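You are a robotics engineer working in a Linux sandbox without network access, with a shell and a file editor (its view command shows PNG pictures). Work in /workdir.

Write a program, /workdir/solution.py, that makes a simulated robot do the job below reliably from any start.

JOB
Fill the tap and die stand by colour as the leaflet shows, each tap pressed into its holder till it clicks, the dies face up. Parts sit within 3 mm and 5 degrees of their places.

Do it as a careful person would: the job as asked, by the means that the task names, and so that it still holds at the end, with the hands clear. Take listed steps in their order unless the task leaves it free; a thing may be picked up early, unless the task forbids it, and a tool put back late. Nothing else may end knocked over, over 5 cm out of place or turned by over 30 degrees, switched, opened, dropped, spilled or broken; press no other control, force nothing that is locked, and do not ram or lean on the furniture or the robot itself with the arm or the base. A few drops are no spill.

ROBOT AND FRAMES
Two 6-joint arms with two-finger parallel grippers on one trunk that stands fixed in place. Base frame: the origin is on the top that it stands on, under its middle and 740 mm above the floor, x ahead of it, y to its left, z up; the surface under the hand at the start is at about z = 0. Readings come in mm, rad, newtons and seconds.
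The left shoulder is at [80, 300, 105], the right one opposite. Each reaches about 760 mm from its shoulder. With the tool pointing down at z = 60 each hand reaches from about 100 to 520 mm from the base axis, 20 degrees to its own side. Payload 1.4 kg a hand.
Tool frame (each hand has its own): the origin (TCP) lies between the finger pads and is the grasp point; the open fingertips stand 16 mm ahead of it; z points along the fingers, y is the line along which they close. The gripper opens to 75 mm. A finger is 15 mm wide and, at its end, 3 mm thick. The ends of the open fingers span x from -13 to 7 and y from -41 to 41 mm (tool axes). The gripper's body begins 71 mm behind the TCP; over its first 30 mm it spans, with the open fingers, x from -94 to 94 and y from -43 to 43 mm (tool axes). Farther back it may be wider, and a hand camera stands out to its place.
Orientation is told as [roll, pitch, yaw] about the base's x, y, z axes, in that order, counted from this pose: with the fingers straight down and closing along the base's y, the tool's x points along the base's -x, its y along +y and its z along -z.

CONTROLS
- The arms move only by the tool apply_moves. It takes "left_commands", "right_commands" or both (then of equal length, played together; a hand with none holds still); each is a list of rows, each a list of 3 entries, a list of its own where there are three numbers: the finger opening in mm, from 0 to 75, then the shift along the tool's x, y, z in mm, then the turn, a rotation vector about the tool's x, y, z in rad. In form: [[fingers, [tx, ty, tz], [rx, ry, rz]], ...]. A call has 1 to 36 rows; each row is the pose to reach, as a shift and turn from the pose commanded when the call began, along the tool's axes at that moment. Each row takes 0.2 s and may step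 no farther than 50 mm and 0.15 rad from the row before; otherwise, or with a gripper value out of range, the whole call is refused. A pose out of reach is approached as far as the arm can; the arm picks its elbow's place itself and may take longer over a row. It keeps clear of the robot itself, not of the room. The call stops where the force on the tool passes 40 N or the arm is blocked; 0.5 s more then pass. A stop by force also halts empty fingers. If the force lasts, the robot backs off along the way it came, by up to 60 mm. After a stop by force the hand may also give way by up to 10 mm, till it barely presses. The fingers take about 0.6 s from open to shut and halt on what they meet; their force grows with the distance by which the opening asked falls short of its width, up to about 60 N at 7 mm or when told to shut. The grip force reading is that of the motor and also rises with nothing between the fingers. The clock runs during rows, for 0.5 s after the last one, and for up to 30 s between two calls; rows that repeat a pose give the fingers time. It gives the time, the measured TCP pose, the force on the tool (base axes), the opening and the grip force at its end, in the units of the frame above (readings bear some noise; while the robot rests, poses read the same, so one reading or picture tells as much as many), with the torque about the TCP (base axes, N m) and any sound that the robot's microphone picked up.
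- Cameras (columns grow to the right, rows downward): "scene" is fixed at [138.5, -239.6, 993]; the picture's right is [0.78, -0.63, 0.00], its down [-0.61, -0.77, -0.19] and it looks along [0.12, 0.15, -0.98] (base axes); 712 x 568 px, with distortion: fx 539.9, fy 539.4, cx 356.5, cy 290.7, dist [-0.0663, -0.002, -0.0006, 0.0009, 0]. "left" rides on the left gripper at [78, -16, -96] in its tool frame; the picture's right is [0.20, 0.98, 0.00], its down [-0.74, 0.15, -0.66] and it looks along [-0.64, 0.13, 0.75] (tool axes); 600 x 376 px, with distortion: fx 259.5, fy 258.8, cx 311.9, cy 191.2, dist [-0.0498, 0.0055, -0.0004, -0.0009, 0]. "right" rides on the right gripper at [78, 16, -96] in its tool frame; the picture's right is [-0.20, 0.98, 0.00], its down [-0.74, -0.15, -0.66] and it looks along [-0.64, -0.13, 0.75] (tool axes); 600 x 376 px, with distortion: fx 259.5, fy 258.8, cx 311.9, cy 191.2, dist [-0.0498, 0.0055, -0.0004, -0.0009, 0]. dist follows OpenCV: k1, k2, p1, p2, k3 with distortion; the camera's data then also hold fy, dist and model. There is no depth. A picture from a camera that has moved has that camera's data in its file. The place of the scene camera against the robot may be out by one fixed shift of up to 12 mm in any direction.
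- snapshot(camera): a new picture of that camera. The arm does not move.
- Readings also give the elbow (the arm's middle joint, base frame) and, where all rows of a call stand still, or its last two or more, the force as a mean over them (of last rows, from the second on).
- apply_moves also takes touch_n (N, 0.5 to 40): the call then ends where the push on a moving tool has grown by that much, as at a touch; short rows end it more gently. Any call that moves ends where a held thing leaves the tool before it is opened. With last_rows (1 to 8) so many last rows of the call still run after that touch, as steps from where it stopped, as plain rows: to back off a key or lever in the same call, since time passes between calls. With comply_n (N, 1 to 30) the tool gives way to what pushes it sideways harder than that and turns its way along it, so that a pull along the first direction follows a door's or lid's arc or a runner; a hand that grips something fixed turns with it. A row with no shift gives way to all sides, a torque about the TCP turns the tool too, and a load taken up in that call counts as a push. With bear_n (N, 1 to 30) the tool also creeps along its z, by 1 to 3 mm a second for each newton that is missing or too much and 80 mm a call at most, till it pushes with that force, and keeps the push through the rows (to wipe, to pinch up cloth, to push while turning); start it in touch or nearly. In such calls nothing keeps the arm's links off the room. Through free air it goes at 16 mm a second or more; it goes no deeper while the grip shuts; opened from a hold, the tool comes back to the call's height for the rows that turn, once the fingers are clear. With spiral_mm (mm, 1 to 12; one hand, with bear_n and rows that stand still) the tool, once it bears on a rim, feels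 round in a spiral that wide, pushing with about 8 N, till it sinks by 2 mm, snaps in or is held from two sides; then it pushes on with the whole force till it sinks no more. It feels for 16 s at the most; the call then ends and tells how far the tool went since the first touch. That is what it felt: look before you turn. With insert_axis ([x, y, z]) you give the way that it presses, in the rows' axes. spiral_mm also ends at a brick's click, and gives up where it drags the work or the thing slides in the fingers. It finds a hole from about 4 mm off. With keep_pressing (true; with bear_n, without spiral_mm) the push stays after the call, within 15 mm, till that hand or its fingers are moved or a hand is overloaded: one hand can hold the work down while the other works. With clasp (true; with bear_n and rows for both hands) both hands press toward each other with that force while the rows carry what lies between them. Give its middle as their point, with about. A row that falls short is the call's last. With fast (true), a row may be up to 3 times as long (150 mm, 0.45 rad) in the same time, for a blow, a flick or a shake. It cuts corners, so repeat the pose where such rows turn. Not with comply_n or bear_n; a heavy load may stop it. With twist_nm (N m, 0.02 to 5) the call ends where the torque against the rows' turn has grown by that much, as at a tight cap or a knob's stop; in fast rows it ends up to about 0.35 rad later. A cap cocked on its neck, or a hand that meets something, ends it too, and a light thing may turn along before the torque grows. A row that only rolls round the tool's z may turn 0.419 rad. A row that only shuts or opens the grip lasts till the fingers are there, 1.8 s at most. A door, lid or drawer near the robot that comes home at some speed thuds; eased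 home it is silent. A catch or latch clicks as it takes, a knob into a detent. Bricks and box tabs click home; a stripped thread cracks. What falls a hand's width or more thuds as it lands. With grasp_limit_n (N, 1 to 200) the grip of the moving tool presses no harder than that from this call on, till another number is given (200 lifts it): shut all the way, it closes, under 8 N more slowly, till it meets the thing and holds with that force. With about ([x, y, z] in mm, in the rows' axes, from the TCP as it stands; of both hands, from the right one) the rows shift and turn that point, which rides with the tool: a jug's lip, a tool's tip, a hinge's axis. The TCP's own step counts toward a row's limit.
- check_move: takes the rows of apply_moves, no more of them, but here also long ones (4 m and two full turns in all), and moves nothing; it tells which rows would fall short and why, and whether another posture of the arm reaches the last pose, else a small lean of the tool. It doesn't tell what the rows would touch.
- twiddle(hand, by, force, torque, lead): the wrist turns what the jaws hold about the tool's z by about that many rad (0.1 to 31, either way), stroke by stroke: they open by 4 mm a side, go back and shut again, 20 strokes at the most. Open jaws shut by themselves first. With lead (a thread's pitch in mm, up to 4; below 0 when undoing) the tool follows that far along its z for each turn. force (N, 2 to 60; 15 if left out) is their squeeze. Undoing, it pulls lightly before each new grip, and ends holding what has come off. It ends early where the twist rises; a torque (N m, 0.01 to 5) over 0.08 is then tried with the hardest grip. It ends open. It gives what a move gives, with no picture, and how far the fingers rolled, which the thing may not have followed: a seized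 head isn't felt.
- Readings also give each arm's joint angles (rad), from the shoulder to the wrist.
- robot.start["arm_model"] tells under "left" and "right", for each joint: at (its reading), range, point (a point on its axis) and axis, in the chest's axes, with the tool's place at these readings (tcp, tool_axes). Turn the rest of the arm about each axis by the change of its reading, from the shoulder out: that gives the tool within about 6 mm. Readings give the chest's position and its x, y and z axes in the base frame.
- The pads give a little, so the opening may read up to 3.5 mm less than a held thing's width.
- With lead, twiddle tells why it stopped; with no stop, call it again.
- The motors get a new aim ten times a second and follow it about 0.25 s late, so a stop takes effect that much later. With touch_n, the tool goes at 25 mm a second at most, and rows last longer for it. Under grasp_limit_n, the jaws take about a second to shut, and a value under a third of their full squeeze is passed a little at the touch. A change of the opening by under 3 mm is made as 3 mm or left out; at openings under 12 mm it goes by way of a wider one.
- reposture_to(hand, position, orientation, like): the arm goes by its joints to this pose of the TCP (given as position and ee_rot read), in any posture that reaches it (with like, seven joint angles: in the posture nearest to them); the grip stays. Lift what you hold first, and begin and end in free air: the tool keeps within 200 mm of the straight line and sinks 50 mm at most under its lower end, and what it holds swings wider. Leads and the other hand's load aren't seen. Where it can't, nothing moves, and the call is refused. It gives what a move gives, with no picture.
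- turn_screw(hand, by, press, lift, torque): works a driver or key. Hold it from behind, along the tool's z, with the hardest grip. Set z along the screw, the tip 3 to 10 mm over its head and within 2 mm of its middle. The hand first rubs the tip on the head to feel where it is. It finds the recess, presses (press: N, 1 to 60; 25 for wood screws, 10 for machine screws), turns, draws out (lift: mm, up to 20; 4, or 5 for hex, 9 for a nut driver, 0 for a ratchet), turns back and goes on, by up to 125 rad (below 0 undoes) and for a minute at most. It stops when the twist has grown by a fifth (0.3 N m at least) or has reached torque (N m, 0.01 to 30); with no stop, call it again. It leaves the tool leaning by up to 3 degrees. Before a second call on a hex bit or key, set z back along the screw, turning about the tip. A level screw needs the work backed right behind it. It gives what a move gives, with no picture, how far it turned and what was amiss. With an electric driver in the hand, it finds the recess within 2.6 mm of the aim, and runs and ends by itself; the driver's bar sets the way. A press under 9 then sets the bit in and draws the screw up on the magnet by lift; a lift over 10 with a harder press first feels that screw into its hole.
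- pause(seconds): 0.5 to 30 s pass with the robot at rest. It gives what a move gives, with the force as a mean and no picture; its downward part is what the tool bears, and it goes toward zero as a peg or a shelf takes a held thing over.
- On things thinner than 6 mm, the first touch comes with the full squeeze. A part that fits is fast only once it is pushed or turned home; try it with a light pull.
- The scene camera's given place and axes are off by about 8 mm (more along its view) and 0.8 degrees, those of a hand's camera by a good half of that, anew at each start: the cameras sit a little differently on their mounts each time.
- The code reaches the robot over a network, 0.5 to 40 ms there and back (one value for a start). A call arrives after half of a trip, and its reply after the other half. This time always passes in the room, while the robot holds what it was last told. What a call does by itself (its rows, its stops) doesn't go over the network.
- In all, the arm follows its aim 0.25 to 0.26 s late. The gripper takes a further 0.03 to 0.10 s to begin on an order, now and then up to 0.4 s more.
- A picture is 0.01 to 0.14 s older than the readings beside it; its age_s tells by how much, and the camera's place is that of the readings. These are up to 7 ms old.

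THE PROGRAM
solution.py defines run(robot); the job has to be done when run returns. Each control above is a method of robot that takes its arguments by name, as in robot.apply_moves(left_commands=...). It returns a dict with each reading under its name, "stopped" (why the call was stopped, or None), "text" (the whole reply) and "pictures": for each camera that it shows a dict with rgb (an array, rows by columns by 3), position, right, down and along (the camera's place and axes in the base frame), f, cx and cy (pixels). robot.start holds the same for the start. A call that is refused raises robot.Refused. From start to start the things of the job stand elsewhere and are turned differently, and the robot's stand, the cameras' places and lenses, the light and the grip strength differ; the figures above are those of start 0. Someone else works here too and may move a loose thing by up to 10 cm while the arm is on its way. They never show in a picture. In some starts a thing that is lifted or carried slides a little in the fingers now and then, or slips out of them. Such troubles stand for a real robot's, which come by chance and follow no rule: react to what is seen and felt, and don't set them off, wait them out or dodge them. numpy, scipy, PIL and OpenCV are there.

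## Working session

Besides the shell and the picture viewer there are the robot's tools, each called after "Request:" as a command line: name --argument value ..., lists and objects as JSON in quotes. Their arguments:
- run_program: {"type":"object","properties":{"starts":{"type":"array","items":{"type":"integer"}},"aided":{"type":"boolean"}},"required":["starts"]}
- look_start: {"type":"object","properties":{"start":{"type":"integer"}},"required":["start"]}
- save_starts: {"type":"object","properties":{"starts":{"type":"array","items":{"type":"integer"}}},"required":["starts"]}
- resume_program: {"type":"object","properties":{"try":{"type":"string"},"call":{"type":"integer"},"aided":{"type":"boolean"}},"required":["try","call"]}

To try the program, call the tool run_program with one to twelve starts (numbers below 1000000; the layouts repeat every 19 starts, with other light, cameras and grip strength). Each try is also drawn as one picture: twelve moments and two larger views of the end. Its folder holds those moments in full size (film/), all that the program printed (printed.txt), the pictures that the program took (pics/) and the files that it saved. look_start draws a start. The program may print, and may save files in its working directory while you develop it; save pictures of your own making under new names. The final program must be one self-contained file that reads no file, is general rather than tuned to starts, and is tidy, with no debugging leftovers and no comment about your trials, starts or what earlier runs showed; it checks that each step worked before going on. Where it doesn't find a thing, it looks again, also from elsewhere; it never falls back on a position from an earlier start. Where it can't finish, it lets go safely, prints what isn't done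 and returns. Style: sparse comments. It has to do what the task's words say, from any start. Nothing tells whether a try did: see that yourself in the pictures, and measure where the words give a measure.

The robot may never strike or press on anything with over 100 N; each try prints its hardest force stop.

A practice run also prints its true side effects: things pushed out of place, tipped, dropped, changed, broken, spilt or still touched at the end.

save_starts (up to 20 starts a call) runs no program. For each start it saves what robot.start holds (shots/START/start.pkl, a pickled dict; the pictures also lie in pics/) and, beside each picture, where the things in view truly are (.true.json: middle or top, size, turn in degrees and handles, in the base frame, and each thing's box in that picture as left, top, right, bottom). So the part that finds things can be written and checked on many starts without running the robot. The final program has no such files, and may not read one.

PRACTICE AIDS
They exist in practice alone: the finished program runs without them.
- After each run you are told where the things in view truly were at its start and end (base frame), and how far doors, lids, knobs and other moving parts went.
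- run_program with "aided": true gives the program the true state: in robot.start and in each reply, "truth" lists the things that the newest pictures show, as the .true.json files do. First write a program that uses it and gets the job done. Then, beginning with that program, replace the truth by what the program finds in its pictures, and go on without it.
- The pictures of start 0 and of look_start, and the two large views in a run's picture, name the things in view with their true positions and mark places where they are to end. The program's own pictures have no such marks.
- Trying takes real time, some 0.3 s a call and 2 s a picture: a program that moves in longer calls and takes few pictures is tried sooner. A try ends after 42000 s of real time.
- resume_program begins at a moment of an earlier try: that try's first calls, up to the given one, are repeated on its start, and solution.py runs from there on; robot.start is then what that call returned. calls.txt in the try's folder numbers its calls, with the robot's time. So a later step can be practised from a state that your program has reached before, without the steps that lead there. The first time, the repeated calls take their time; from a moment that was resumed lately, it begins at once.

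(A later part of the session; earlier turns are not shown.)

View /workdir/tmp/a.png

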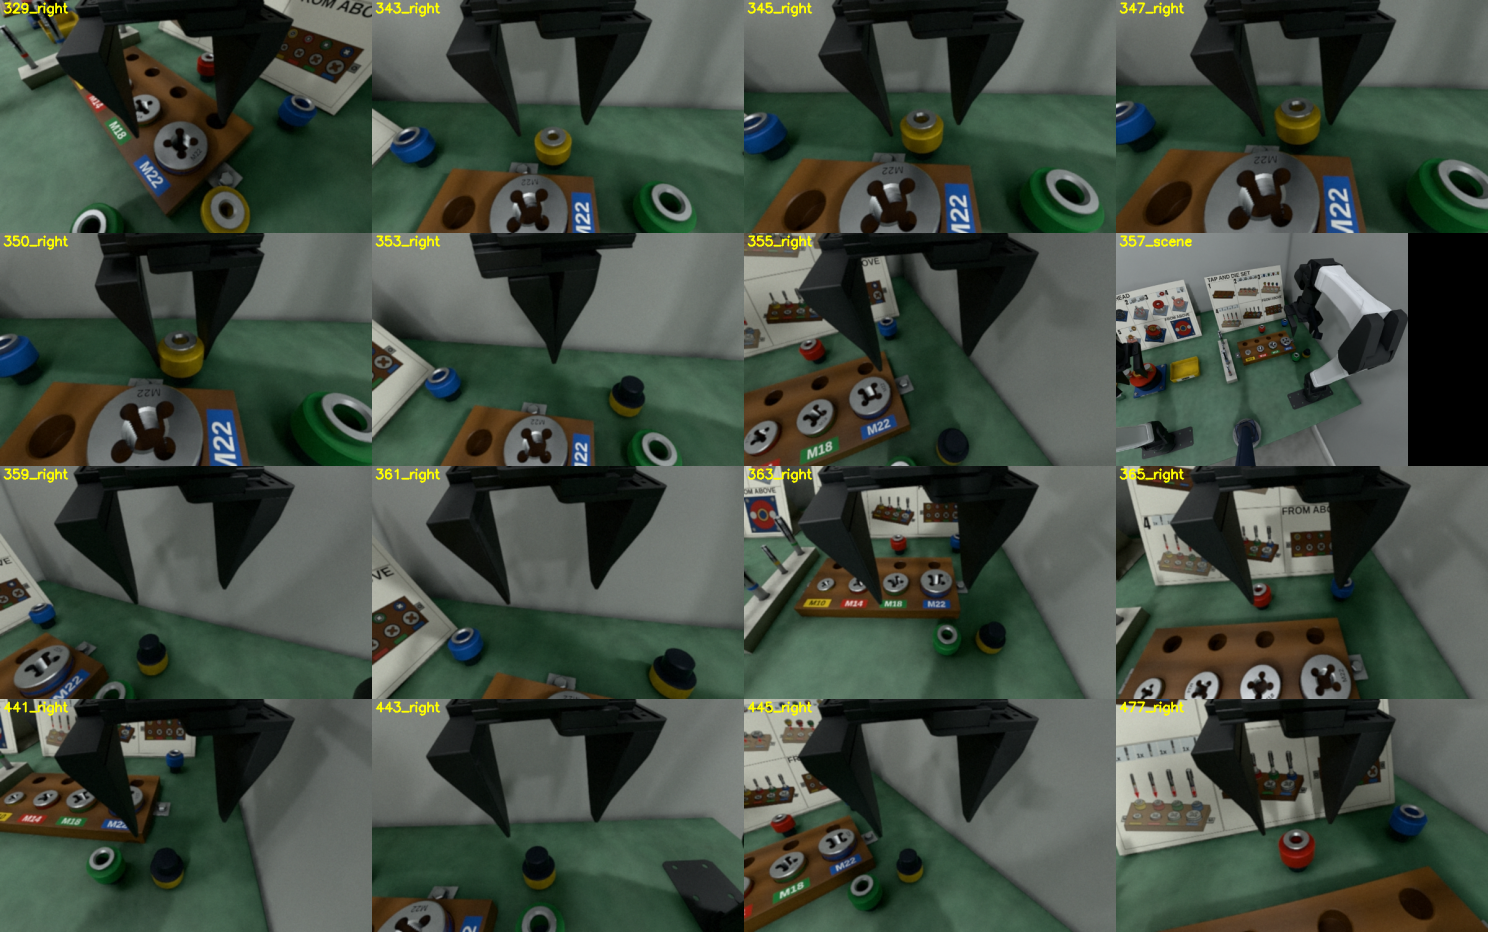

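```bash
cd /workdir && cat src/e_bench.py; cat dev/probe.py
```

```text
# ---------------------------------------------------------------- what is where

class Bench:
    """The robot's knowledge of the bench, kept up from its pictures."""
    RACK_HALF, RACK_HEIGHT, PITCH = np.array([125.0, 24.0]), 27.0, 65.0
    # Look-out poses about an arm's base: inward heading, radius, height, turn, tilt, finger opening.
    LOOKOUTS = ((0, 280, 170, 0, 15, 75), (5, 200, 170, -50, 5, 55), (10, 150, 155, 0, -3, 75), (30, 240, 190, 0, 20, 30),
                (55, 190, 170, 50, 4, 75), (55, 270, 195, 0, 20, 10), (45, 320, 185, -50, 20, 45), (15, 300, 180, 50, 15, 75),
                (15, 200, 190, 0, 10, 75))

    def __init__(self, robot):
        self.robot, self.scene, self.ground = robot, Camera(), Ground()
        self.arms = [Arm(robot, side) for side in ("right", "left")]
        self.shapes = [kind(colour) for kind in (Die, Holder, Tap) for colour in range(4)]
        self.things, self.last_seen, self.sightings, self.stand, self.rack = {}, {}, [], None, None

    def picture(self, arm=None):
        name = arm.side if arm else "scene"
        view = View(self.robot.snapshot(camera=name)["pictures"][name])
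        view.source, view.state, view.gap = (arm, (arm.q, arm.way), arm.gap) if arm else (self.scene, view.T, None)
        view.arms = [(other, other.posture, other.gap) for other in self.arms if other is not arm]
        return self.aimed(view)

    def aimed(self, view):
        """Gives a picture its camera's present estimate, and masks the robot in it."""
        view.T = view.source.camera(view.state)
        view.open[:] = 1
        if view.source is not self.scene:
            view.source.mask(view, view.gap)
        for arm, q, gap in view.arms:
            centres, radii = arm.balls(q[None], gap)
            balls = list(zip(centres[0], radii)) + [(p, r) for a, b, r in arm.bones(q[None]) for p in np.linspace(a[0], b[0], 8)]
            for p, r in balls:
                if (p - view.eye) @ view.T[:3, 2] > 0.6 * np.linalg.norm(p - view.eye):
                    cv2.circle(view.open, view.project(p).round().astype(int).tolist(), int(r * view.scale(p)), 0, -1)
        return view

    def others(self, shape):
        return [(s, t.T) for s, t in self.things.items() if s is not shape]

    def forget(self, shape):
        self.last_seen[shape] = self.things.pop(shape).T[:3, 3]

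    def match(self, view, shape, T, reach, spread=(0.005, 0.005, 0.005, 5, 5, 3), others=None):
        """Fits a shape to a picture within reach of the pose T."""
        others = self.others(shape) if others is None else others
        d = T[:3, 3] - view.eye
        if isinstance(shape, Part):
            if d @ view.T[:3, 2] < 0.5 * norm(d):
                return Fit(view, shape, T, spread, reaches=())
            if upright(T) and (isinstance(shape, Tap) or self.on_stand(T[:3, 3])):
                others = others + [(Plinth, flat(*T[:2, 3]))]
        if reach:
            step = np.clip(1.6 / view.scale(T[:3, 3]), reach / 20, reach / 2)
            T = best_shift(view, shape, T, disc(reach, step), others)
        back = np.kron(np.eye(2), T[:3, :3].T)
        return Fit(view, shape, T, back @ np.diag(np.square(spread)) @ back.T, others, (4, 3, 2))

    def leeway(self, shape, T):
        """How far a resting part's pose may differ from T, as turns about and shifts along the base's axes."""
        if lying(T):
            return (0.02, 0.02, 0.05, 4, 4, 2) if isinstance(shape, Die) else (0.06, 0.06, 0.12, 4, 4, 2)
        if self.on_stand(T[:3, 3]):
            return 0.04, 0.04, 0.005, 4, 4, 2.5
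        return 0.005, 0.005, 0.005, 4, 4, 0.6 if isinstance(shape, Tap) else 2

    @staticmethod
    def sure(fit):
        enough = {Stand: 60, Die: 24, Holder: 26, Tap: 15}[type(fit.shape)] * (0.4 if fit.support > 0.85 else 1)
        return fit.support > 0.5 and fit.count > enough

    def sight_stand(self, view, reach, others=()):
        fit = self.match(view, self.stand.shape, self.stand.T, reach, [0.02] * 3 + [6] * 3, self.others(None) + list(others))
        if self.sure(fit):
            self.sightings.append(Sighting(self.stand, fit))
            return fit

    def look(self, arm, held=None):
        """Takes a picture with a hand's camera, and learns from all that it shows."""
        view = self.picture(arm)
        carried = [(held[0], arm.T @ held[1])] if held else []
        self.sightings = [s for s in self.sightings if s.source is not arm or np.abs(s.state[0] - arm.q).max() > 0.07]
        self.sight_stand(view, 6, carried)
        for shape, thing in self.things.items():
            if view.scale(thing.T[:3, 3]) > 0.9 and not self.on_stand(thing.T[:3, 3]) and thing.T[2, 2] > 0.99:
                fit = self.match(view, shape, thing.T, 7, others=self.others(shape) + carried)
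                if self.sure(fit):
                    self.sightings.append(Sighting(thing, fit))
        adjust(self.sightings, 1)
        self.ground.carve(self.aimed(view))
        return view

    def merit(self, views, shape, T, reach):
        """How strongly the pictures speak for a part at T, and where they put it."""
        total, weights, sum_p = 0.0, 1e-6, T[:3, 3] * 1e-6
        for view in views:
            size = view.scale(T[:3, 3])
            if size < 0.42 or not view.sees(view.project(at(T, UP * shape.height / 2))):
                continue
            fit = self.match(view, shape, T, reach)
            weight = fit.shown * min(size, 1.2)
            total += weight * np.clip(fit.support - 0.45, -0.1, 1)
            if self.sure(fit):
                weights, sum_p = weights + weight ** 2, sum_p + weight ** 2 * fit.T[:3, 3]
        return total, shifted(T, (sum_p / weights - T[:3, 3]) * (1, 1, 0))

    def refine(self, views, shape, T):
        """One pose from several pictures, each of which may be a little out."""
        for reach in (8, 3, 0):
            H, g = np.diag(1 / np.square([0.25] * 3 + [10] * 3)), np.zeros(6)
            for view in views:
                fit = self.match(view, shape, T, reach, [0.07] * 3 + [4] * 3)
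                if fit.support > 0.35:
                    info = np.linalg.inv(np.linalg.inv(fit.info + np.eye(6) * 1e-4) + np.diag(np.square([0.015] * 3 + [1.2] * 3)))
                    D = inv(T) @ fit.T
                    H, g = H + info, g + info @ np.r_[rotvec(D[:3, :3]), D[:3, 3]]
            T = nudged(T, np.linalg.solve(H, g))
        return T

    def rested(self, views, shape, T):
        """The pose near T in which a part rests on a flat top or in a seat, unless the pictures show it leaning."""
        T = self.refine(views, shape, T)
        mark, ends = at(T, UP * shape.mark), [UP * 0, UP * shape.height]
        levels = (Stand.height, shape.place[2]) if self.on_stand(mark) else (0, shape.rest)
        poses = [flat(*mark[:2], z) for z in levels]
        poses += [shape.laid(*mark[:2], levels[0], np.arctan2(T[1, 2], T[0, 2]), sag) for sag in shape.sags]
        misses = [norm(at(P, ends) - at(T, ends)).max() + shape.slim * norm(P[:3, 2] - T[:3, 2]) / 2 for P in poses]
        level, leaning = poses[np.argmin(misses)], shifted(T, UP * max(-shape.lowest(T), 0))
        if min(misses) < 4 or min(misses) < 14 and self.merit(views, shape, level, 8)[0] > 0.6 * self.merit(views, shape, T, 8)[0]:
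            return level
        return leaning

    def plausible(self, shape, T):
        """Whether a part at T is clear of the known things, and has something to rest on."""
        low, room = shape.lowest(T), self.room(at(T, [UP * shape.mark]), shape)[0]
        return room > 1 and (low < 12 or low < 50 and room < shape.height - shape.mark + shape.radius)

    def hunt(self, views, shape, allowed):
        """Poses in which a fallen part may be: at each unexplained patch of its colour, the attitude that shows best."""
        known = [at(self.stand.T, rectangle(self.stand.shape.label(shape.colour), 15, 31, 0, 2, 2)[:, :3])]
        known += [at(T, np.vstack([(r + 3) * spokes(12)[0] + UP * z for z in (z0 - 2, z1 + 2)]))
                  for other, T in self.others(shape) if other.colour == shape.colour for r, z0, z1 in other.solids]
        shifts, guesses = disc(0.3 * shape.slim + 1.6, 0.15 * shape.slim + 0.75), []
        for view in views:
            for ray, area in view.without(known).blobs(shape.colour):
                depth = (25 - view.eye[2]) / min(ray[2], -0.01)
                p = view.eye + depth * ray
                if view.focal[0] < 0.42 * depth or not 0.15 < area * depth ** 2 / shape.paint < 2.5 or not allowed(p):
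                    continue
                poses = [shape.painted_at(p, R, view.eye) for R in attitudes(shape.turn_step)]
                poses.sort(key=lambda T: -scan(view, shape, T, shifts).max() * shape.likeness(view, T))
                poses = [shifted(T, ray * (z - shape.lowest(T)) / ray[2]) for T in poses[:12] for z in (0, 8, 17, 26.5, 36, 46)]
                scored = [(sum(scan(v, shape, T, shifts).max() * shape.likeness(v, T) for v in views) * (1 - T[2, 3] / 400), T)
                          for T in poses if self.plausible(shape, T)]
                guesses += sorted(scored, key=lambda g: -g[0])[:6]
        for _, T in sorted(guesses, key=lambda g: -g[0])[:20]:
            T = self.rested([view for view in views if view.scale(T[:3, 3]) > 0.42], shape, T)
            if self.plausible(shape, T):
                yield T

    def standing(self, views, shape, allowed):
        """Places, with their merits, where a part may stand on the bench or in the rack."""
        guesses, tried = [], []
        for view in views:
            for p in spots(view, *shape.spot, allowed=allowed):
                fit = self.match(view, shape, flat(p[0], p[1], shape.rest), 12)
                if fit.support > 0.4:
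                    guesses.append((fit.count, flat(*fit.T[:2, 3], shape.rest)))
        for _, T in sorted(guesses, key=lambda g: -g[0]):
            if len(tried) < 5 and all(norm(T[:3, 3] - t[:3, 3]) > 12 for _, t in tried):
                tried.append(self.merit(views, shape, T, 8))
        return tried

    def discover(self, views, shape):
        merit, T = max(self.standing(views, shape, self.ground.near_bare(FIELD)), key=lambda t: t[0], default=(0, None))
        if merit > 0.15:
            self.things[shape] = Thing(shape, T)

    def locate(self, views, shape, guess=None):
        """The merit and pose of the best sign of a part, however it lies: anywhere, or at and round a guess."""

        def allowed(P):
            return self.ground.near_bare(P, 35) & (guess is None or norm((P - at(guess, UP * shape.mark))[..., :2]) < 70)

        tried, poses = self.standing(views, shape, allowed(FIELD)), list(self.hunt(views, shape, allowed))
        for T in poses + [guess] * (guess is not None and bool(self.plausible(shape, guess))):
            tried.append((0.85 * self.merit(views, shape, T, 8)[0] * np.mean([shape.likeness(view, T) for view in views]), T))
        say("  locate", [(round(float(m), 2), at(T, UP * shape.height / 2).round(), round(angle(T[:3, 2], UP))) for m, T in sorted(tried, key=lambda t: -t[0])[:3]])  #D
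        return max(tried, key=lambda t: t[0], default=(0, None))

    def find_rack(self, views, taps):
        """Finds the white rack round any tap that was found, then looks for the others in its holes."""
        seeds = [self.things[tap].T[:2, 3] for tap in taps if tap in self.things]
        yaws = np.radians(range(0, 360, 2))
        poses = [flat(*p, 0, yaw) @ flat(x * self.PITCH, 0) for p in seeds for x in (0.5, 1.5) for yaw in yaws]
        if not poses:
            return
        poses += [self.rack] * (self.rack is not None)
        top = np.array([(x, y, self.RACK_HEIGHT) for x in range(-117, 118, 13) for y in (-17, 17)])
        beside = np.vstack([top * (1, 1.9, 1), [(x, y, self.RACK_HEIGHT) for x in (-136, 136) for y in range(-16, 17, 4)]])
        score = np.zeros(len(poses))
        for points, weight in ((top, 1), (beside, -0.7)):
            P = np.array([at(T, points) for T in poses])
            for view in views:
                uv = view.project(P)
                score += weight * ((view.kind_at(STEEL, uv) - 0.5) * view.sees(uv)).mean(1)
        if self.rack is not None and score[-1] > score.max() - 0.15 * len(views):
            return
        self.rack = poses[score.argmax()]
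        holes = [self.rack @ flat(x * self.PITCH, 0, Tap.rest) for x in (-1.5, -0.5, 0.5, 1.5)]
        for tap in taps:
            if tap not in self.things or min(norm((self.things[tap].T - T)[:2, 3]) for T in holes) > 10:
                self.things.pop(tap, None)
                merit, T = max((self.merit(views, tap, flat(*T[:3, 3]), 8) for T in holes), key=lambda m: m[0])
                if merit > 0.15:
                    self.things[tap] = Thing(tap, T)

    def calibrate(self, views, reach):
        self.sightings = []
        for view in views:
            self.aimed(view)
            if not self.sight_stand(view, min(reach, 25)) and view.first:
                self.sightings.append(Sighting(self.stand, view.first))
            wide = view.source is not self.scene and view.source is not self.arms[0]
            for thing in self.things.values():
                if view.scale(thing.T[:3, 3]) > 0.42:
                    fit = self.match(view, thing.shape, thing.T, reach if wide else min(reach, 10))
                    if self.sure(fit):
                        self.sightings.append(Sighting(thing, fit))
        adjust(self.sightings)
        for view in views:
            self.aimed(view)

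    def chart(self, views):
        self.ground = Ground()
        for view in views:
            self.ground.carve(view)

    def explain(self):
        """Takes what is known by its shape, and the room that the arms themselves take up, out of the height map."""
        if self.rack is not None:
            self.ground.explain(self.rack, self.RACK_HALF, 16)
        self.ground.explain(self.stand.T, Stand.half, 12)
        self.ground.explain(self.stand.T, Stand.half + (-45, 30), 10, 10)
        self.ground.explain(flat(-30, 20), (50, 420), 10, 60)
        for arm in self.arms:
            self.ground.explain(flat(*arm.chain.base), (40, 100), 10, 10)
            self.ground.explain(flat(*arm.chain.base), 0, 125, 10)
            for lookout in self.LOOKOUTS:
                self.ground.explain(flat(*arm.lookout(*lookout[:5])[:2, 3]), 0, 110, lookout[2] - 30)
        for shape, thing in self.things.items():
            for z in np.linspace(0, shape.height, 5):
                self.ground.explain(flat(*at(thing.T, UP * z)[:2]), 0, shape.radius + 12)

    def home(self, shape):
        """Where a part belongs."""
        return flat(*at(self.stand.T, shape.place))

    def on_stand(self, p):
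        return (np.abs(at(inv(self.stand.T), p)[:2]) < Stand.half).all()

    def room(self, P, shape):
        """How far some points are from stand, rack and the other parts."""
        room = box_distance(P, self.stand.T, Stand.half, Stand.height)
        if self.rack is not None:
            room = np.minimum(room, box_distance(P, self.rack, self.RACK_HALF, self.RACK_HEIGHT))
        for other, T in self.others(shape):
            room = np.minimum(room, part_distance(P, other, T))
        return room

    def survey(self):
        """Looks round from above both bases, learns the cameras' errors, and finds stand and parts."""
        views, self.rack = [], None
        for arm in self.arms[::-1]:
            for i, lookout in enumerate(self.LOOKOUTS):
                arm.opening = lookout[5]
                arm.run([arm.chain.ik(arm.lookout(*lookout[:5]))])
                views += [self.picture(source) for source in [arm] + [None] * (i in (2, 5, 8))]
        for arm in self.arms:
            arm.fit_mount([(view, view.gap) for view in views if view.source is arm])
        stand = Stand()
        for view in views:
            fit = find_stand(self.aimed(view), stand)
            view.first = fit if fit and self.sure(fit) else None
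        fits = [view.first for view in views if view.first]
        if not fits:
            return False
        middle = min(fits, key=lambda f: sum(np.linalg.norm(f.T[:3, 3] - g.T[:3, 3]) for g in fits)).T
        self.stand = Thing(stand, flat(*middle[:2, 3], 0, np.arctan2(middle[1, 0], middle[0, 0])))
        adjust([Sighting(self.stand, fit) for fit in fits if np.linalg.norm(fit.T[:3, 3] - middle[:3, 3]) < 90])
        self.calibrate(views, 12)
        trusted = [view for view in views if view.source is not self.arms[1]]
        self.chart(trusted)
        for shape in self.shapes:
            self.discover(trusted[::2], shape)
        self.calibrate(views, 35)
        self.calibrate(views, 10)
        self.chart(views)
        for shape in self.shapes:
            self.things.pop(shape, None)
            self.discover(views, shape)
        self.find_rack(views, self.shapes[8:])
        self.calibrate(views, 6)
        self.chart(views)
        self.explain()
        self.views = views  #D
        return True
def run(robot):
    r = robot.snapshot(camera="right")
    for t in r.get("truth") or robot.start.get("truth"):
        if t["name"] in ("red tap holder", "yellow tap holder"): print({k: v for k, v in t.items() if k != "box"})
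    print({k: v for k, v in robot.start.items() if k.startswith("right") or k == "stopped"})
```

```bash
cd /workdir && sed -n '1,312p;519,575p' src/b_vision.py
```

```text
# ---------------------------------------------------------------- pictures

YELLOW, RED, GREEN, BLUE, TABLE, WOOD, STEEL, LIGHT = range(8)
STEPS = 256


def ramp(x, a, b):
    return np.clip((x - a) / (b - a), 0, 1)


def colour_maps(rgb):
    """Per pixel, how much it looks like each material, after white balance."""
    log, value = np.log(rgb + 8), rgb.max(2)
    rg, gb = log[..., 0] - log[..., 1], log[..., 1] - log[..., 2]
    neutral = (np.abs(rg) < 0.16) & (np.abs(gb - 0.05) < 0.17) & (gb - rg < 0.3) & (value > 80) & (value < 245)
    cast = (np.median(rg[neutral]), np.median(gb[neutral])) if neutral.sum() > 1000 else (0, 0.06)
    rg, gb, lit = rg - float(cast[0]), gb - float(cast[1]), ramp(value, 14, 28)
    yellow = ramp(gb - 1.4 * np.abs(rg), 0.1, 0.8)
    red = ramp(rg - 0.45 * np.maximum(gb, 0), 0.05, 0.55)
    # In deep shade the bench is a deeper green.
    green = ramp(np.minimum(-rg, 1.5 * gb) - 0.25 * ramp(value, 70, 38), 0.4, 0.9)
    blue = ramp(-rg - gb - 2 * np.maximum(gb, 0), 0.15, 0.9)
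    table = ramp(np.minimum(-rg, 2 * gb), 0.06, 0.16) * (1 - green)
    wood = ramp(np.minimum(rg, gb), 0.1, 0.27) * ramp(np.maximum(red, yellow), 0.8, 0.3)
    steel = ramp(np.hypot(rg, gb), 0.24, 0.08) * ramp(value, 45, 70)
    return np.array([packed(m * lit) for m in (yellow, red, green, blue, table, wood, steel)] + [packed(log.mean(2) * 1.5)])


def packed(image):
    """An image in 16 bits, since many are kept at once."""
    return (np.clip(image, 0, 255) * STEPS + 0.5).astype(np.uint16)


def sample(image, uv, smooth=cv2.INTER_LINEAR):
    shape = uv.shape[:-1]
    uv = np.clip(uv, -3e4, 3e4).astype(np.float32).reshape(-1, shape[-1], 2)
    out = cv2.remap(image, uv, None, smooth, borderMode=cv2.BORDER_REPLICATE)
    return out.reshape(shape + image.shape[2:]) * np.float32(1 / STEPS)


class View:
    """One picture with the pose of its camera."""

    def __init__(self, picture):
        rgb = cv2.GaussianBlur(np.asarray(picture["rgb"], np.float32), (0, 0), 0.7)
        self.rgb, self.maps = packed(rgb), colour_maps(rgb)
        self.size = np.array(self.rgb.shape[1::-1])
        self.focal = np.array([picture["f"], picture.get("fy", picture["f"])], float)
        self.centre = np.array([picture["cx"], picture["cy"]], float)
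        self.dist = np.array(picture.get("dist", np.zeros(5)), float)
        axes = np.array([picture["right"], picture["down"], picture["along"]], float).T
        self.T = pose(Rotation.from_matrix(axes).as_matrix(), picture["position"])
        self.open = np.ones(self.rgb.shape[:2], np.uint8)
        self.source, self.state = None, None

    @property
    def eye(self):
        return self.T[:3, 3]

    def project(self, P, T=None):
        T = self.T if T is None else T
        X = (np.asarray(P, float) - T[:3, 3]) @ T[:3, :3]
        z = np.maximum(X[..., 2], 1e-3)
        x, y = X[..., 0] / z, X[..., 1] / z
        r2 = np.minimum(x * x + y * y, 4)
        k1, k2, p1, p2, k3 = self.dist
        g = 1 + r2 * (k1 + r2 * (k2 + r2 * k3))
        return np.stack([x * g + 2 * p1 * x * y + p2 * (r2 + 2 * x * x),
                         y * g + 2 * p2 * x * y + p1 * (r2 + 2 * y * y)], -1) * self.focal + self.centre

    def sees(self, uv, border=3):
        ok = ((uv >= border) & (uv < self.size - 1 - border)).all(-1)
        ij = np.where(ok[..., None], uv, 0).round().astype(int)
        return ok & (self.open[ij[..., 1], ij[..., 0]] > 0)

    def without(self, hulls):
        """The same picture with some convex bodies masked."""
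        view = copy.copy(self)
        view.open = self.open.copy()
        for P in hulls:
            if ((P - self.eye) @ self.T[:3, 2]).min() > 30:
                cv2.fillConvexPoly(view.open, cv2.convexHull(self.project(P).round().astype(np.int32)), 0)
        return view

    def blobs(self, colour):
        """The ray to each patch of paint, scaled to a depth of 1, and the patch's area at that depth."""
        paint = (self.maps[colour] > 0.55 * STEPS) & (self.rgb.max(2) > 90 * STEPS * (colour == YELLOW)) & (self.open > 0)
        paint = cv2.morphologyEx(paint.astype(np.uint8), cv2.MORPH_CLOSE, np.ones((3, 3), np.uint8))
        stats, centres = cv2.connectedComponentsWithStats(paint)[2:]
        xy = cv2.undistortPoints((centres[:, None] - self.centre) / self.focal, np.eye(3), self.dist)[1:, 0]
        return zip(np.c_[xy, np.ones(len(xy))] @ self.T[:3, :3].T, stats[1:, cv2.CC_STAT_AREA] / self.focal.prod())

    def kind_at(self, kind, uv):
        uv = np.clip(uv, 0, self.size - 1.001)
        uv[..., 1] += kind * self.size[1]
        return sample(self.maps.reshape(-1, self.size[0]), uv)

    def scale(self, p):
        """Pixels per millimetre at a point."""
        return self.focal[0] / max((p - self.eye) @ self.T[:3, 2], 20.0)


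# ---------------------------------------------------------------- shapes

def edges(P, along, out, kind, side=1):
    """Rows of edge samples: point, tangent, outward way, material, and the side it lies on (0: any step in colour)."""
    rows = np.empty((len(P), 11))
    rows[:, :3], rows[:, 3:6], rows[:, 6:9], rows[:, 9], rows[:, 10] = P, along, out, kind, side
    return rows


def line(a, b, out, kind, n, side=1):
    a, b = np.array(a, float), np.array(b, float)
    f = 0.1 + 0.8 * np.arange(n)[:, None] / max(n - 1, 1)
    return edges(a + (b - a) * f, unit(b - a), out, kind, side)


@functools.cache
def spokes(n):
    a = (np.arange(n) + 0.5) * 2 * np.pi / n
    out = np.c_[np.cos(a), np.sin(a), np.zeros(n)]
    return out, cross(UP, out)


def circle(centre, r, kind, n, side=1):
    out, along = spokes(n)
    return edges(centre + r * out, along, out, kind, side)


def rectangle(centre, hx, hy, kind, nx, ny):
    c = np.array(centre, float)
    return np.vstack([line(c + (s * hx, -hy, 0), c + (s * hx, hy, 0), (s, 0, 0), kind, ny) for s in (1, -1)]
                     + [line(c + (-hx, s * hy, 0), c + (hx, s * hy, 0), (0, s, 0), kind, nx) for s in (1, -1)])


def limbs(eye, r, z0, z1, kind, n):
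    spread = np.arccos(min(r / max(np.hypot(eye[0], eye[1]), 1e-6), 1.0))
    if spread < 0.5:
        return np.zeros((0, 11))
    rows = []
    for a in np.arctan2(eye[1], eye[0]) + np.array([spread, -spread]):
        out = np.array([np.cos(a), np.sin(a), 0])
        rows.append(line(r * out + UP * z0, r * out + UP * z1, out, kind, n))
    return np.vstack(rows)


def facing(rows, eye):
    return ((eye - rows[:, :3]) * rows[:, 6:9]).sum(1) > 0


def blocked(P, eye, r, z0, z1):
    """Whether an upright cylinder lies between the points and the eye."""
    d = eye - P
    a, b = np.maximum((d[:, :2] ** 2).sum(1), 1e-9), (P[:, :2] * d[:, :2]).sum(1)
    disc = b * b - a * ((P[:, :2] ** 2).sum(1) - r * r)
    root = np.sqrt(np.maximum(disc, 0))
    dz = np.where(np.abs(d[:, 2]) < 1e-6, 1e-6, d[:, 2])
    t0, t1 = (z0 - P[:, 2]) / dz, (z1 - P[:, 2]) / dz
    first = np.maximum(np.maximum((-b - root) / a, np.minimum(t0, t1)), 0)
    return (disc > 0) & (first < np.minimum(np.minimum((-b + root) / a, np.maximum(t0, t1)), 1))


def drum(eye, r, z0, z1, kind, n, m, side=1):
    """The silhouette of a cylinder."""
    rows = [limbs(eye, r, z0, z1, kind, m)]
    for z, way in ((z1, 1), (z0, -1)):
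        rim = circle(UP * z, r, kind, n)
        rows.append(rim[facing(rim, eye) != ((eye[2] - z) * way > 0)])
        rows[-1][:, 8] = way
    rows = np.vstack(rows)
    rows[:, 10] = side
    return rows


def stripe(eye, r, z0, z1, kind, n):
    """Both edges of a painted band, where it faces the eye."""
    rows = []
    for z, way in ((z1, 1), (z0, -1)):
        rim = circle(UP * z, r, kind, n)
        rim = rim[(unit(eye - rim[:, :3]) * rim[:, 6:9]).sum(1) > 0.35]
        rim[:, 6:9] = UP * way
        rows.append(rim)
    return np.vstack(rows)


PAD = np.array([0.0, 0.0, 12.0])


def toe(tilt):
    """How far the fingertips reach below the pad's point."""
    return 4 * np.cos(tilt) + max(6 * np.sin(tilt), -11 * np.sin(tilt))


class Part:
    """A round part, with its origin in the middle of its foot."""

    def __init__(self, colour):
        self.colour, self.name = colour, COLOURS[colour] + " " + type(self).__name__.lower()

    def grasp(self, T, R, waist=None):
        """The tool's pose, turned by R, that takes the part at T by its usual waist or by another."""
        tilt, held = np.arctan2(-R[2, 0], -R[2, 2]), R.T @ T[:3, :3]
        usual, bite = self.bite(T, tilt)
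        p = at(T, UP * (self.height / 2 if endwise(held) else waist or usual))
        floor = Stand.height * (self.lowest(T) > 20) + abs(R[2, 1]) * (self.radius + 8)
        return pose(R, p + unit(UP - R[:, 1] * R[2, 1]) * (toe(tilt) - min(bite, p[2] - floor - 1)) - R @ PAD)

    def span(self, held):
        """The widest that the part is between the fingers."""
        return self.height + 16 * norm(held[::2, 2]) if endwise(held) else 2 * self.radius + 16 * abs(held[1, 2])

    def holds(self):
        """All ways to take it when it lies: the waist, the hand's turn from its axis and lean about it, and a cost."""
        square = [(self.mark, 0, lean, 20 * lean ** 2) for lean in np.linspace(-0.42, 0.42, 5)] + [(self.mark, np.pi / 2, 0, 2)]
        return square + [(self.mark, turn + skew, 0, 10) for turn in (0, np.pi / 2) for skew in (-0.35, 0.35)]

    def standing_holds(self):
        """The same for a part that stands; the turn counts from the line to the arm's base."""
        leans = np.linspace(-1, 1, 5) * min((self.height - 4) / (2 * self.radius + 8), 0.2)
        return [(self.mark, turn, lean, 150 * lean ** 2) for turn in np.radians(range(-70, 71, 7)) for lean in leans]

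    def laid(self, x, y, z, yaw, sag=0):
        """The pose on its side, with the marked spot over (x, y) and the foot dipping by the angle sag."""
        T = pose(rot(UP * yaw) @ rot([0, np.pi / 2 - sag, 0]))
        return shifted(T, (x, y, z - self.lowest(T)) - T[:3, 2] * (1, 1, 0) * self.mark)

    def lowest(self, T):
        return T[2, 3] + min(T[2, 2] * end - r * norm(T[:2, 2]) for r, *ends in self.solids for end in ends)

    def painted_at(self, p, R, eye):
        """The pose, turned by R, at which the eye sees the middle of the paint at p."""
        rows = self.outline((eye - p) @ R + UP * self.mark)
        paint = rows[rows[:, 9] == self.colour, :3]
        return pose(R, p - R @ (paint.mean(0) if len(paint) else UP * self.mark))

    def likeness(self, view, T):
        return 1.0

    def visible(self, rows, eye):
        rows = np.vstack(rows)
        for r, z0, z1 in self.solids:
            rows = rows[~blocked(rows[:, :3], eye, r - 0.5, z0 + 0.5, z1 - 0.5)]
        return rows


class Die(Part):
    rest, depth, sags, turn_step = 0.0, 4.0, (0.0, -np.pi / 2), 0.25

    def __init__(self, colour):
        super().__init__(colour)
        self.radius, self.height = ((15, 11), (19, 14), (22.5, 18), (27.5, 22))[colour]
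        self.solids, self.mark, self.slim = [(self.radius, 0, self.height)], self.height / 2, self.radius
        self.weight, self.paint = 6.3e-5 * np.pi * self.radius ** 2 * self.height, 8 * self.radius
        self.spot = STEEL, self.height, np.array([0.65, 0.9, 1.15, 1.5]) * self.radius
        self.place = np.array([-17.5, Stand.COLUMNS[colour], Stand.height - self.depth])

    def bite(self, T, tilt):
        return self.mark, 8 if lying(T) else self.mark - max(5, 0.37 * self.height) + 2 * abs(tilt)

    def turned_over(self, T):
        return T @ pose(DOWN, UP * self.height)

    def lettering(self, view, T):
        """How much dark lettering a picture shows round the face; the four holes cancel out."""
        P = spokes(144)[0][:, None] * np.linspace(0.5, 0.96, 24)[:, None] * self.radius + UP * self.height
        dark = cv2.morphologyEx(view.kind_at(LIGHT, view.project(at(T, P))), cv2.MORPH_BLACKHAT, np.ones((1, 13)))
        quarters = ndimage.uniform_filter1d(dark[:, 8:16].mean(1), 13, mode="wrap").reshape(4, 36)
        return quarters - np.median(quarters, 0)

    def outline(self, eye):
        r, middle = self.radius, self.height / 2
        way = np.sign(eye[2] - middle)
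        far = circle(UP * (middle + way * (middle - 0.5)), r - 0.4, STEEL, 48)
        near = circle(UP * (middle + way * (middle - 1.0)), r, LIGHT, 48)
        band = stripe(eye, r + 0.1, middle - 2, middle + 2, self.colour, 32)
        if abs(eye[2] - middle) - middle > 0.22 * norm(eye):
            return np.vstack([far[~facing(far, eye)], near[facing(near, eye)], band])
        under = circle(UP * (middle - way * (middle - 0.7)), r - 0.3, LIGHT, 24, 0)
        return np.vstack([band, limbs(eye, r, middle - 2, middle + 2, self.colour, 4), under[facing(under, eye)]])


class Holder(Part):
    radius, slim, height, mark, weight, paint = 19.0, 19.0, 46.0, 30.0, 1.5, 700
    rest, depth, sags, turn_step = 0.0, 20.0, (0.0, 0.3, -0.73, -np.pi / 2), 0.3
    solids = [(12.2, 0, 20), (18.9, 21, 38.5), (13, 38.5, 45.4)]

    def __init__(self, colour):
        super().__init__(colour)
        self.spot = colour, 28.0, (0, 17, 32, 45)
        self.place = np.array([42.5, Stand.COLUMNS[colour], Stand.height - self.depth])

    def bite(self, T, tilt):
        return self.mark, 6

    def outline(self, eye):
        nose, lip = drum(eye, 13, 41, 45.3, STEEL, 32, 0), circle(UP * 45.2, 13, LIGHT, 32)
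        stub = drum(eye, 12.2, 0.5, 19, LIGHT, 24, 5, -1)
        sleeve = drum(eye, 18.95, 21.3, 38.4, self.colour, 40, 6)
        if eye[2] < 20:
            # The sleeve's underside is black.
            band = stripe(eye, 18.95, 21.3, 38.4, self.colour, 40)
            sleeve[sleeve[:, 2] < 22, 9:] = LIGHT, -1
            sleeve = np.vstack([sleeve, band[band[:, 2] < 22]])
            stub = stub[~blocked(stub[:, :3], 2 * stub[:, :3] - eye, *self.solids[1])]
        rows = [sleeve, nose[nose[:, 2] > 44], stub[stub[:, 2] < 18.5]]
        rows = self.visible(rows + [lip[facing(lip, eye) & (eye[2] > 46 + 0.4 * norm(eye))]], eye)
        # Between the fingers its top is shaded, so any step in colour has to do.
        rows[(rows[:, 2] > 38) & (norm(eye - UP * self.mark) < 150), 10] = 0
        return rows

FIELD = np.mgrid[-70:740:3, -720:460:3, 0:1].astype(float)[..., 0].transpose(1, 2, 0)


def annulus(inner, outer):
    g = np.arange(-int(outer / 3), int(outer / 3) + 1) * 3
    d = np.hypot(*np.meshgrid(g, g))
    K = ((d >= inner) & (d <= outer)).astype(np.float32)
    return K / K.sum()


def patches(view, kind, z, radii, lonely=1):
    """Over the bench at height z, how well the picture shows a patch of one material, of about the given size."""
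    P = FIELD + UP * z
    uv, ahead = view.project(P), (P - view.eye) @ view.T[:3, 2]
    seen = view.sees(uv) & (ahead > 0.55 * norm(P - view.eye)) & (view.focal[0] > 0.4 * ahead)
    plan = sample(view.maps[kind], uv) * seen
    return cv2.filter2D(plan, -1, annulus(*radii[:2])) - lonely * cv2.filter2D(plan, -1, annulus(*radii[2:]))


def peaks(score, places, count, allowed):
    i, j = np.nonzero((score >= cv2.dilate(score, np.ones((9, 9)))) & allowed)
    out = []
    for p in places[i, j][np.argsort(-score[i, j])]:
        if len(out) < count and all(norm(p - o) > 20 for o in out):
            out.append(p)
    return out


def spots(view, kind, z, radii, lonely=1, count=3, allowed=True):
    score = patches(view, kind, z, radii, lonely)
    return peaks(score, FIELD, count, (score > 0.1 + 0.1 / lonely) & allowed)


@functools.cache
def attitudes(step):
    """Turns that lead a part's axis every way, about a step apart."""
    return [rot(UP * yaw) @ rot([0, lean, 0]) for lean in np.linspace(0, np.pi, 2 * int(np.pi / 2 / step) + 1)
            for yaw in np.linspace(0, 2 * np.pi, int(2 * np.pi * np.sin(lean) / step) + 1, endpoint=False)]


def find_stand(view, stand):
    """The stand's best fit in a picture, starting from pairs of its labels."""
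    labels = [spots(view, c, stand.height, (0, 8, 32, 45), count=5) for c in range(4)]
    guesses = []
    for a, b in itertools.combinations(range(4), 2):
        for p, q in itertools.product(labels[a], labels[b]):
            if 0.75 < np.linalg.norm(p - q) / (stand.COLUMNS[a] - stand.COLUMNS[b]) < 1.3:
                T = flat(0, 0, 0, np.arctan2(q[0] - p[0], p[1] - q[1]))
                T = shifted(T, (p + q - at(T, stand.label(a) + stand.label(b))) * (0.5, 0.5, 0))
                uv = view.project(at(T, [(x, y, stand.height) for x in (-30, 0, 20) for y in range(-120, 121, 30)]))
                near = sum(any(np.linalg.norm((at(T, stand.label(c)) - p)[:2]) < 22 for p in labels[c]) for c in range(4))
                guesses.append((near + 4 * (view.kind_at(WOOD, uv) * view.sees(uv)).mean(), T))
    fits = []
    for _, T in sorted(guesses, key=lambda g: -g[0])[:3]:
        T = Fit(view, stand, T, [0.05] * 3 + [15] * 3, reaches=(10, 8, 5)).T
        fits.append(Fit(view, stand, T, [0.05] * 3 + [15] * 3))
    return max(fits, key=lambda f: f.count, default=None)
```

```bash
cd /workdir && cat dev/lib.py; echo ----; cat dev/lib9.py; echo ----; cat dev/lib10.py; echo ----; cat dev/p2c.py; grep -l "lib10" dev/t*.py; sed -n '360,481p' src/b_vision.py
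```

```text
import glob,pickle,json,os,sys,time
_src=''.join(open(f).read() for f in sorted(glob.glob('/workdir/src/[a-z]_*.py')))
open('/workdir/tmp/all.py','w').write(_src)
exec(compile(_src,'/workdir/tmp/all.py','exec'))
exec(open('/workdir/dev/rec.py').read())
np.set_printoptions(precision=2,suppress=True,linewidth=170)
def save(name,im): cv2.imwrite('/workdir/tmp/'+name,np.clip(im,0,255).astype(np.uint8)[...,::-1] if im.ndim==3 else im)
def grid(ims,n):
    ims=list(ims)
    while len(ims)%n: ims.append(ims[0]*0)
    return np.vstack([np.hstack(ims[i:i+n]) for i in range(0,len(ims),n)])
def overlay(view,items,centre=None,w=130,h=110,s=4,others=()):
    if centre is None: x=y=0; w,h=view.size
    else:
        c=view.project(centre); x=int(np.clip(c[0]-w//2,0,view.size[0]-w)); y=int(np.clip(c[1]-h//2,0,view.size[1]-h))
    im=cv2.resize((view.rgb[y:y+h,x:x+w]/np.float32(256))*(0.6+0.4*view.open[y:y+h,x:x+w,None]).astype(np.float32),None,fx=s,fy=s,interpolation=cv2.INTER_CUBIC).clip(0,255).astype(np.uint8)
    for shape,T in items:
        rows=exposed(view,shape,T,others)[0]
        if not len(rows): continue
        for p in view.project(at(T,rows[:,:3])):
            cv2.circle(im,tuple((((p-[x,y]+.5)*s-.5)*16).astype(int).tolist()),20 if s>1 else 12,(255,0,255),-1,cv2.LINE_AA,4)
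    return im[::-1,::-1] if view.size[1]<400 else im
class Replay:
    class Refused(Exception): pass
    def __init__(s,run):
        s.log=pickle.load(open(glob.glob(f'/workdir/runs/{run}/log.pkl')[0],'rb')); s.start=s.log[0][2]; s.i=0
    def __getattr__(s,name):
        def call(**kw):
            s.i+=1; assert s.log[s.i][0]==name,(s.i,name,s.log[s.i][0]); return s.log[s.i][2]
        return call
TRUTH=pickle.load(open('/workdir/tmp/truth.pkl','rb'))
def tname(shape):
    c,k=shape.name.split(); return c+{'die':' banded die','holder':' tap holder','tap':' ringed tap'}[k]
def topmap(b):
    im=np.repeat(np.clip(255-b.ground.top*1.5,0,255)[...,None],3,2).astype(np.uint8).copy()
    im=cv2.resize(im,None,fx=2,fy=2,interpolation=cv2.INTER_NEAREST)
    for s,t in b.things.items():
        p=((t.T[:2,3]-b.ground.grid[0,0])/2.5).astype(int); cv2.circle(im,(int(p[1]),int(p[0])),int(s.radius/2.5),[(220,200,0),(255,0,0),(0,170,0),(0,0,255)][s.colour],1)
    return im[::-1,::-1]
----
exec(open('/workdir/dev/lib.py').read())
def old_view(b,run,n):
    f=glob.glob('/workdir/runs/%s/pics/%03d_*.png'%(run,n))[0]; p=json.load(open(f[:-4]+'.json')); p['rgb']=cv2.imread(f)[...,::-1]
    v=View(p); v.arms=[]; name=f.split('_')[-1][:-4]
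    if name=='scene': v.source,v.state,v.gap=b.scene,v.T,None
    else:
        arm=[a for a in b.arms if a.side==name][0]; q=arm.motors.ik(v.T@inv(arm.seat)); v.source,v.state,v.gap=arm,(q,np.zeros(6)),75
    return b.aimed(v)
----
exec(open('/workdir/dev/lib9.py').read())
class R0:
    def __init__(s,n): s.start=pickle.load(open('/workdir/shots/%d/start.pkl'%(n%19),'rb'))
def pics(run):
    return sorted((int(os.path.basename(f).split('_')[0]),os.path.basename(f).split('_')[1][:-4]) for f in glob.glob('/workdir/runs/%s/pics/*.png'%run))
def old_bench(run):
    """bench after a replayed survey"""
    b=Bench(R0(int(run.split('start')[1]))); P=[p for p in pics(run) if p[0]>0][:24]; it=iter(P)
    def picture(arm=None):
        n,name=next(it); assert name==(arm.side if arm else 'scene'),(n,name)
        v=old_view(b,run,n)
        if arm:
            v.gap=arm.opening; way=np.sign(v.state[0]-arm.q); arm.q=v.state[0]; arm.way=way; v.state=(arm.q,way); arm.gap=arm.opening
        v.arms=[(o,o.posture,o.gap) for o in b.arms if o is not arm]
        return b.aimed(v)
    b.picture=picture
    for a in b.arms: a.run=lambda c:None
    b.survey()
    return b
def at_pic(b,run,n,gap=75):
    v=old_view(b,run,n); v.gap=gap
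    if v.source is not b.scene: v.source.q,v.source.way,v.source.gap=v.state[0],np.zeros(6),gap
    return b.aimed(v)
----
import sys,glob,os
run='/workdir/runs/'+sys.argv[1]
pics=sorted(int(os.path.basename(f).split('_')[0]) for f in glob.glob(run+'/pics/*.png'))[3:]
calls=[l.split() for l in open(run+'/calls.txt') if l[0].isdigit()]
snaps=[int(c[0]) for c in calls if c[-1]=='snapshot']
m=dict(zip(snaps,pics)); lo,hi=int(sys.argv[2]),int(sys.argv[3])
a=[c for c,p in m.items() if p>=lo][0]; b=[c for c,p in m.items() if p<=hi][-1]
t={int(c[0]):float(c[1]) for c in calls}
print(' '.join(('\n%d=pic%d'%(i,m[i]) if i in m else '%.1f'%(t[i]-t[i-1])) for i in range(a,b+1)))
dev/t106.py
dev/t107.py
dev/t108.py
dev/t109.py
dev/t110.py
dev/t115.py

class Stand:
    COLUMNS = (102.0, 37.0, -30.0, -102.0)
    name, solids, height, half = "stand", (), 26.0, np.array([69.2, 140.1])

    def label(self, colour):
        return np.array([-57.15, self.COLUMNS[colour], self.height])

    def outline(self, eye):
        rim = rectangle(UP * self.height, *self.half, WOOD, 16, 32)
        rows = [rim[~facing(rim, eye)]]
        for colour, y in enumerate(self.COLUMNS):
            rows += [circle((42.45, y, self.height), 12.85, LIGHT, 20, -1), rectangle(self.label(colour), 8.2, 22.2, colour, 3, 8)]
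        return np.vstack(rows)


# ---------------------------------------------------------------- edge fitting

def pixel_normals(view, T, rows):
    p = view.project(at(T, rows[:, :3]))
    t = unit(view.project(at(T, rows[:, :3] + 0.3 * rows[:, 3:6])) - p)
    n = np.c_[t[:, 1], -t[:, 0]]
    way = ((view.project(at(T, rows[:, :3] + 0.3 * rows[:, 6:9])) - p) * n).sum(1)
    return p, n * np.where(way < 0, -1, 1)[:, None]


def exposed(view, shape, T, others=()):
    rows = shape.outline(at(inv(T), view.eye))
    if lying(T):
        # Steel faces on edge mirror the bench.
        rows[(rows[:, 9] >= STEEL) & (rows[:, 10] > 0), 10] = 0
    P = at(T, rows[:, :3])
    keep = view.sees(view.project(P))
    for other, where in others:
        aside = norm(cross(where[:3, 3] - T[:3, 3], unit(view.eye - T[:3, 3])))
        if isinstance(shape, Part) and aside > other.height + shape.height + 30:
            continue
        back = inv(where)
        for r, z0, z1 in other.solids:
            keep &= ~blocked(at(back, P), at(back, view.eye), r + 2, z0 - 1, z1 + 2)
    return rows[keep], keep.mean() if len(keep) else 0.0


def contrast(view, rows, p, n, step):
    """How well the pixels p separate each sample's material from its surroundings, 0 to 1."""
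    kind, side = rows[:, 9].astype(int), rows[:, 10]
    inner, outer = p - step * n, p + step * n
    inside = view.kind_at(kind, inner)
    rise = side * (inside - view.kind_at(kind, outer))
    if not side.all() or YELLOW in kind:
        drop = np.log((sample(view.rgb, inner) + 8) / (sample(view.rgb, outer) + 8))
        # Shaded wood looks yellow too, but is darker than the paint.
        rise = np.where(kind == YELLOW, np.maximum(rise, inside * (drop[..., 1] - 0.1)), rise)
        rise = np.where(side, rise, 1.5 * norm(drop))
    return np.clip(rise, 0, 1)


def trace(view, T, rows, reach):
    p, n = pixel_normals(view, T, rows)
    s = np.arange(-reach - 1, reach + 1.01, 0.5)
    G = p + n * s[:, None, None]
    colour = sample(view.rgb, G, cv2.INTER_CUBIC)
    change, s = colour[2:] - colour[:-2], s[1:-1]
    # Green paint differs from the green bench more in depth of colour than in brightness.
    slope = np.hypot(norm(change), change @ (1, -2, 1) * (rows[:, 9] == GREEN))
    fitting = contrast(view, rows, G[1:-1], n, 1.5)
    peak = (slope[1:-1] >= slope[:-2]) & (slope[1:-1] >= slope[2:])
    merit = (np.sqrt(slope) * fitting * np.exp(-0.5 * (s[:, None] / reach) ** 2))[1:-1] * peak
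    j, i = merit.argmax(0) + 1, np.arange(len(p))
    a, b, c = slope[j - 1, i], slope[j, i], slope[j + 1, i]
    offset = s[j] + 0.25 * np.clip((a - c) / np.minimum(a - 2 * b + c, -1e-6), -1, 1)
    weight = ramp(fitting[j, i], 0.08, 0.3) * ramp(b, 2, 6) * (merit.max(0) > 0)
    return p + n * offset[:, None], n, weight


def scan(view, shape, T, shifts, others=()):
    """How well a picture shows a shape's edges, for each shift of its pose."""
    rows = exposed(view, shape, T, others)[0]
    if len(rows) < 8:
        return np.zeros(len(shifts))
    p = view.project(at(T, rows[:, :3]) + shifts[:, None])
    return (np.sqrt(contrast(view, rows, p, pixel_normals(view, T, rows)[1], 2.0)) * view.sees(p)).mean(1)


def best_shift(view, shape, T, shifts, others=()):
    return shifted(T, shifts[np.argmax(scan(view, shape, T, shifts, others) - 0.03 * norm(shifts) / norm(shifts).max())])


def disc(radius, step):
    g = np.arange(-int(radius / step), int(radius / step) + 1) * step
    P = np.stack(np.meshgrid(g, g, [0.0]), -1).reshape(-1, 3)
    return P[np.linalg.norm(P, axis=1) <= radius]


class Fit:
    """Pose of a shape from its edges in a picture; spread is the prior's sigma in the shape's own axes."""

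    def __init__(self, view, shape, T, spread, others=(), reaches=(5, 3, 2)):
        spread = np.asarray(spread, float)
        prior = np.linalg.inv(np.diag(spread ** 2) if spread.ndim == 1 else spread)
        start, x = T, np.zeros(6)
        self.T, self.info, self.support, self.count, self.shown = T, np.zeros((6, 6)), 0.0, 0, 0.0
        self.view, self.camera, self.shape = view, view.T, shape
        for reach in reaches:
            rows, self.shown = exposed(view, shape, self.T, others)
            if len(rows) < 8:
                self.support = self.count = 0.0
                return
            q, n, w = trace(view, self.T, rows, reach)
            P, sigma = rows[:, :3], 0.4 * np.sqrt(max(len(rows) / 25, 1))
            for _ in range(4):
                p = view.project(at(self.T, P + 1e-4 * np.eye(4, 3, -1)[:, None]))
                e, slope = ((p[0] - q) * n).sum(1), ((p[1:] - p[0]) * n).sum(2).T * 1e4
                A = np.hstack([cross(P, slope), slope])
                k = w / (1 + (e / (0.25 * reach)) ** 2) / sigma ** 2
                self.info = A.T @ (A * k[:, None])
                x = x - np.linalg.solve(self.info + prior, A.T @ (k * e) + prior @ x)
                self.T = nudged(start, x)
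            good = (np.abs(((view.project(at(self.T, P)) - q) * n).sum(1)) < 1.0) * w
            self.support, self.count = good.mean(), good.sum()
```

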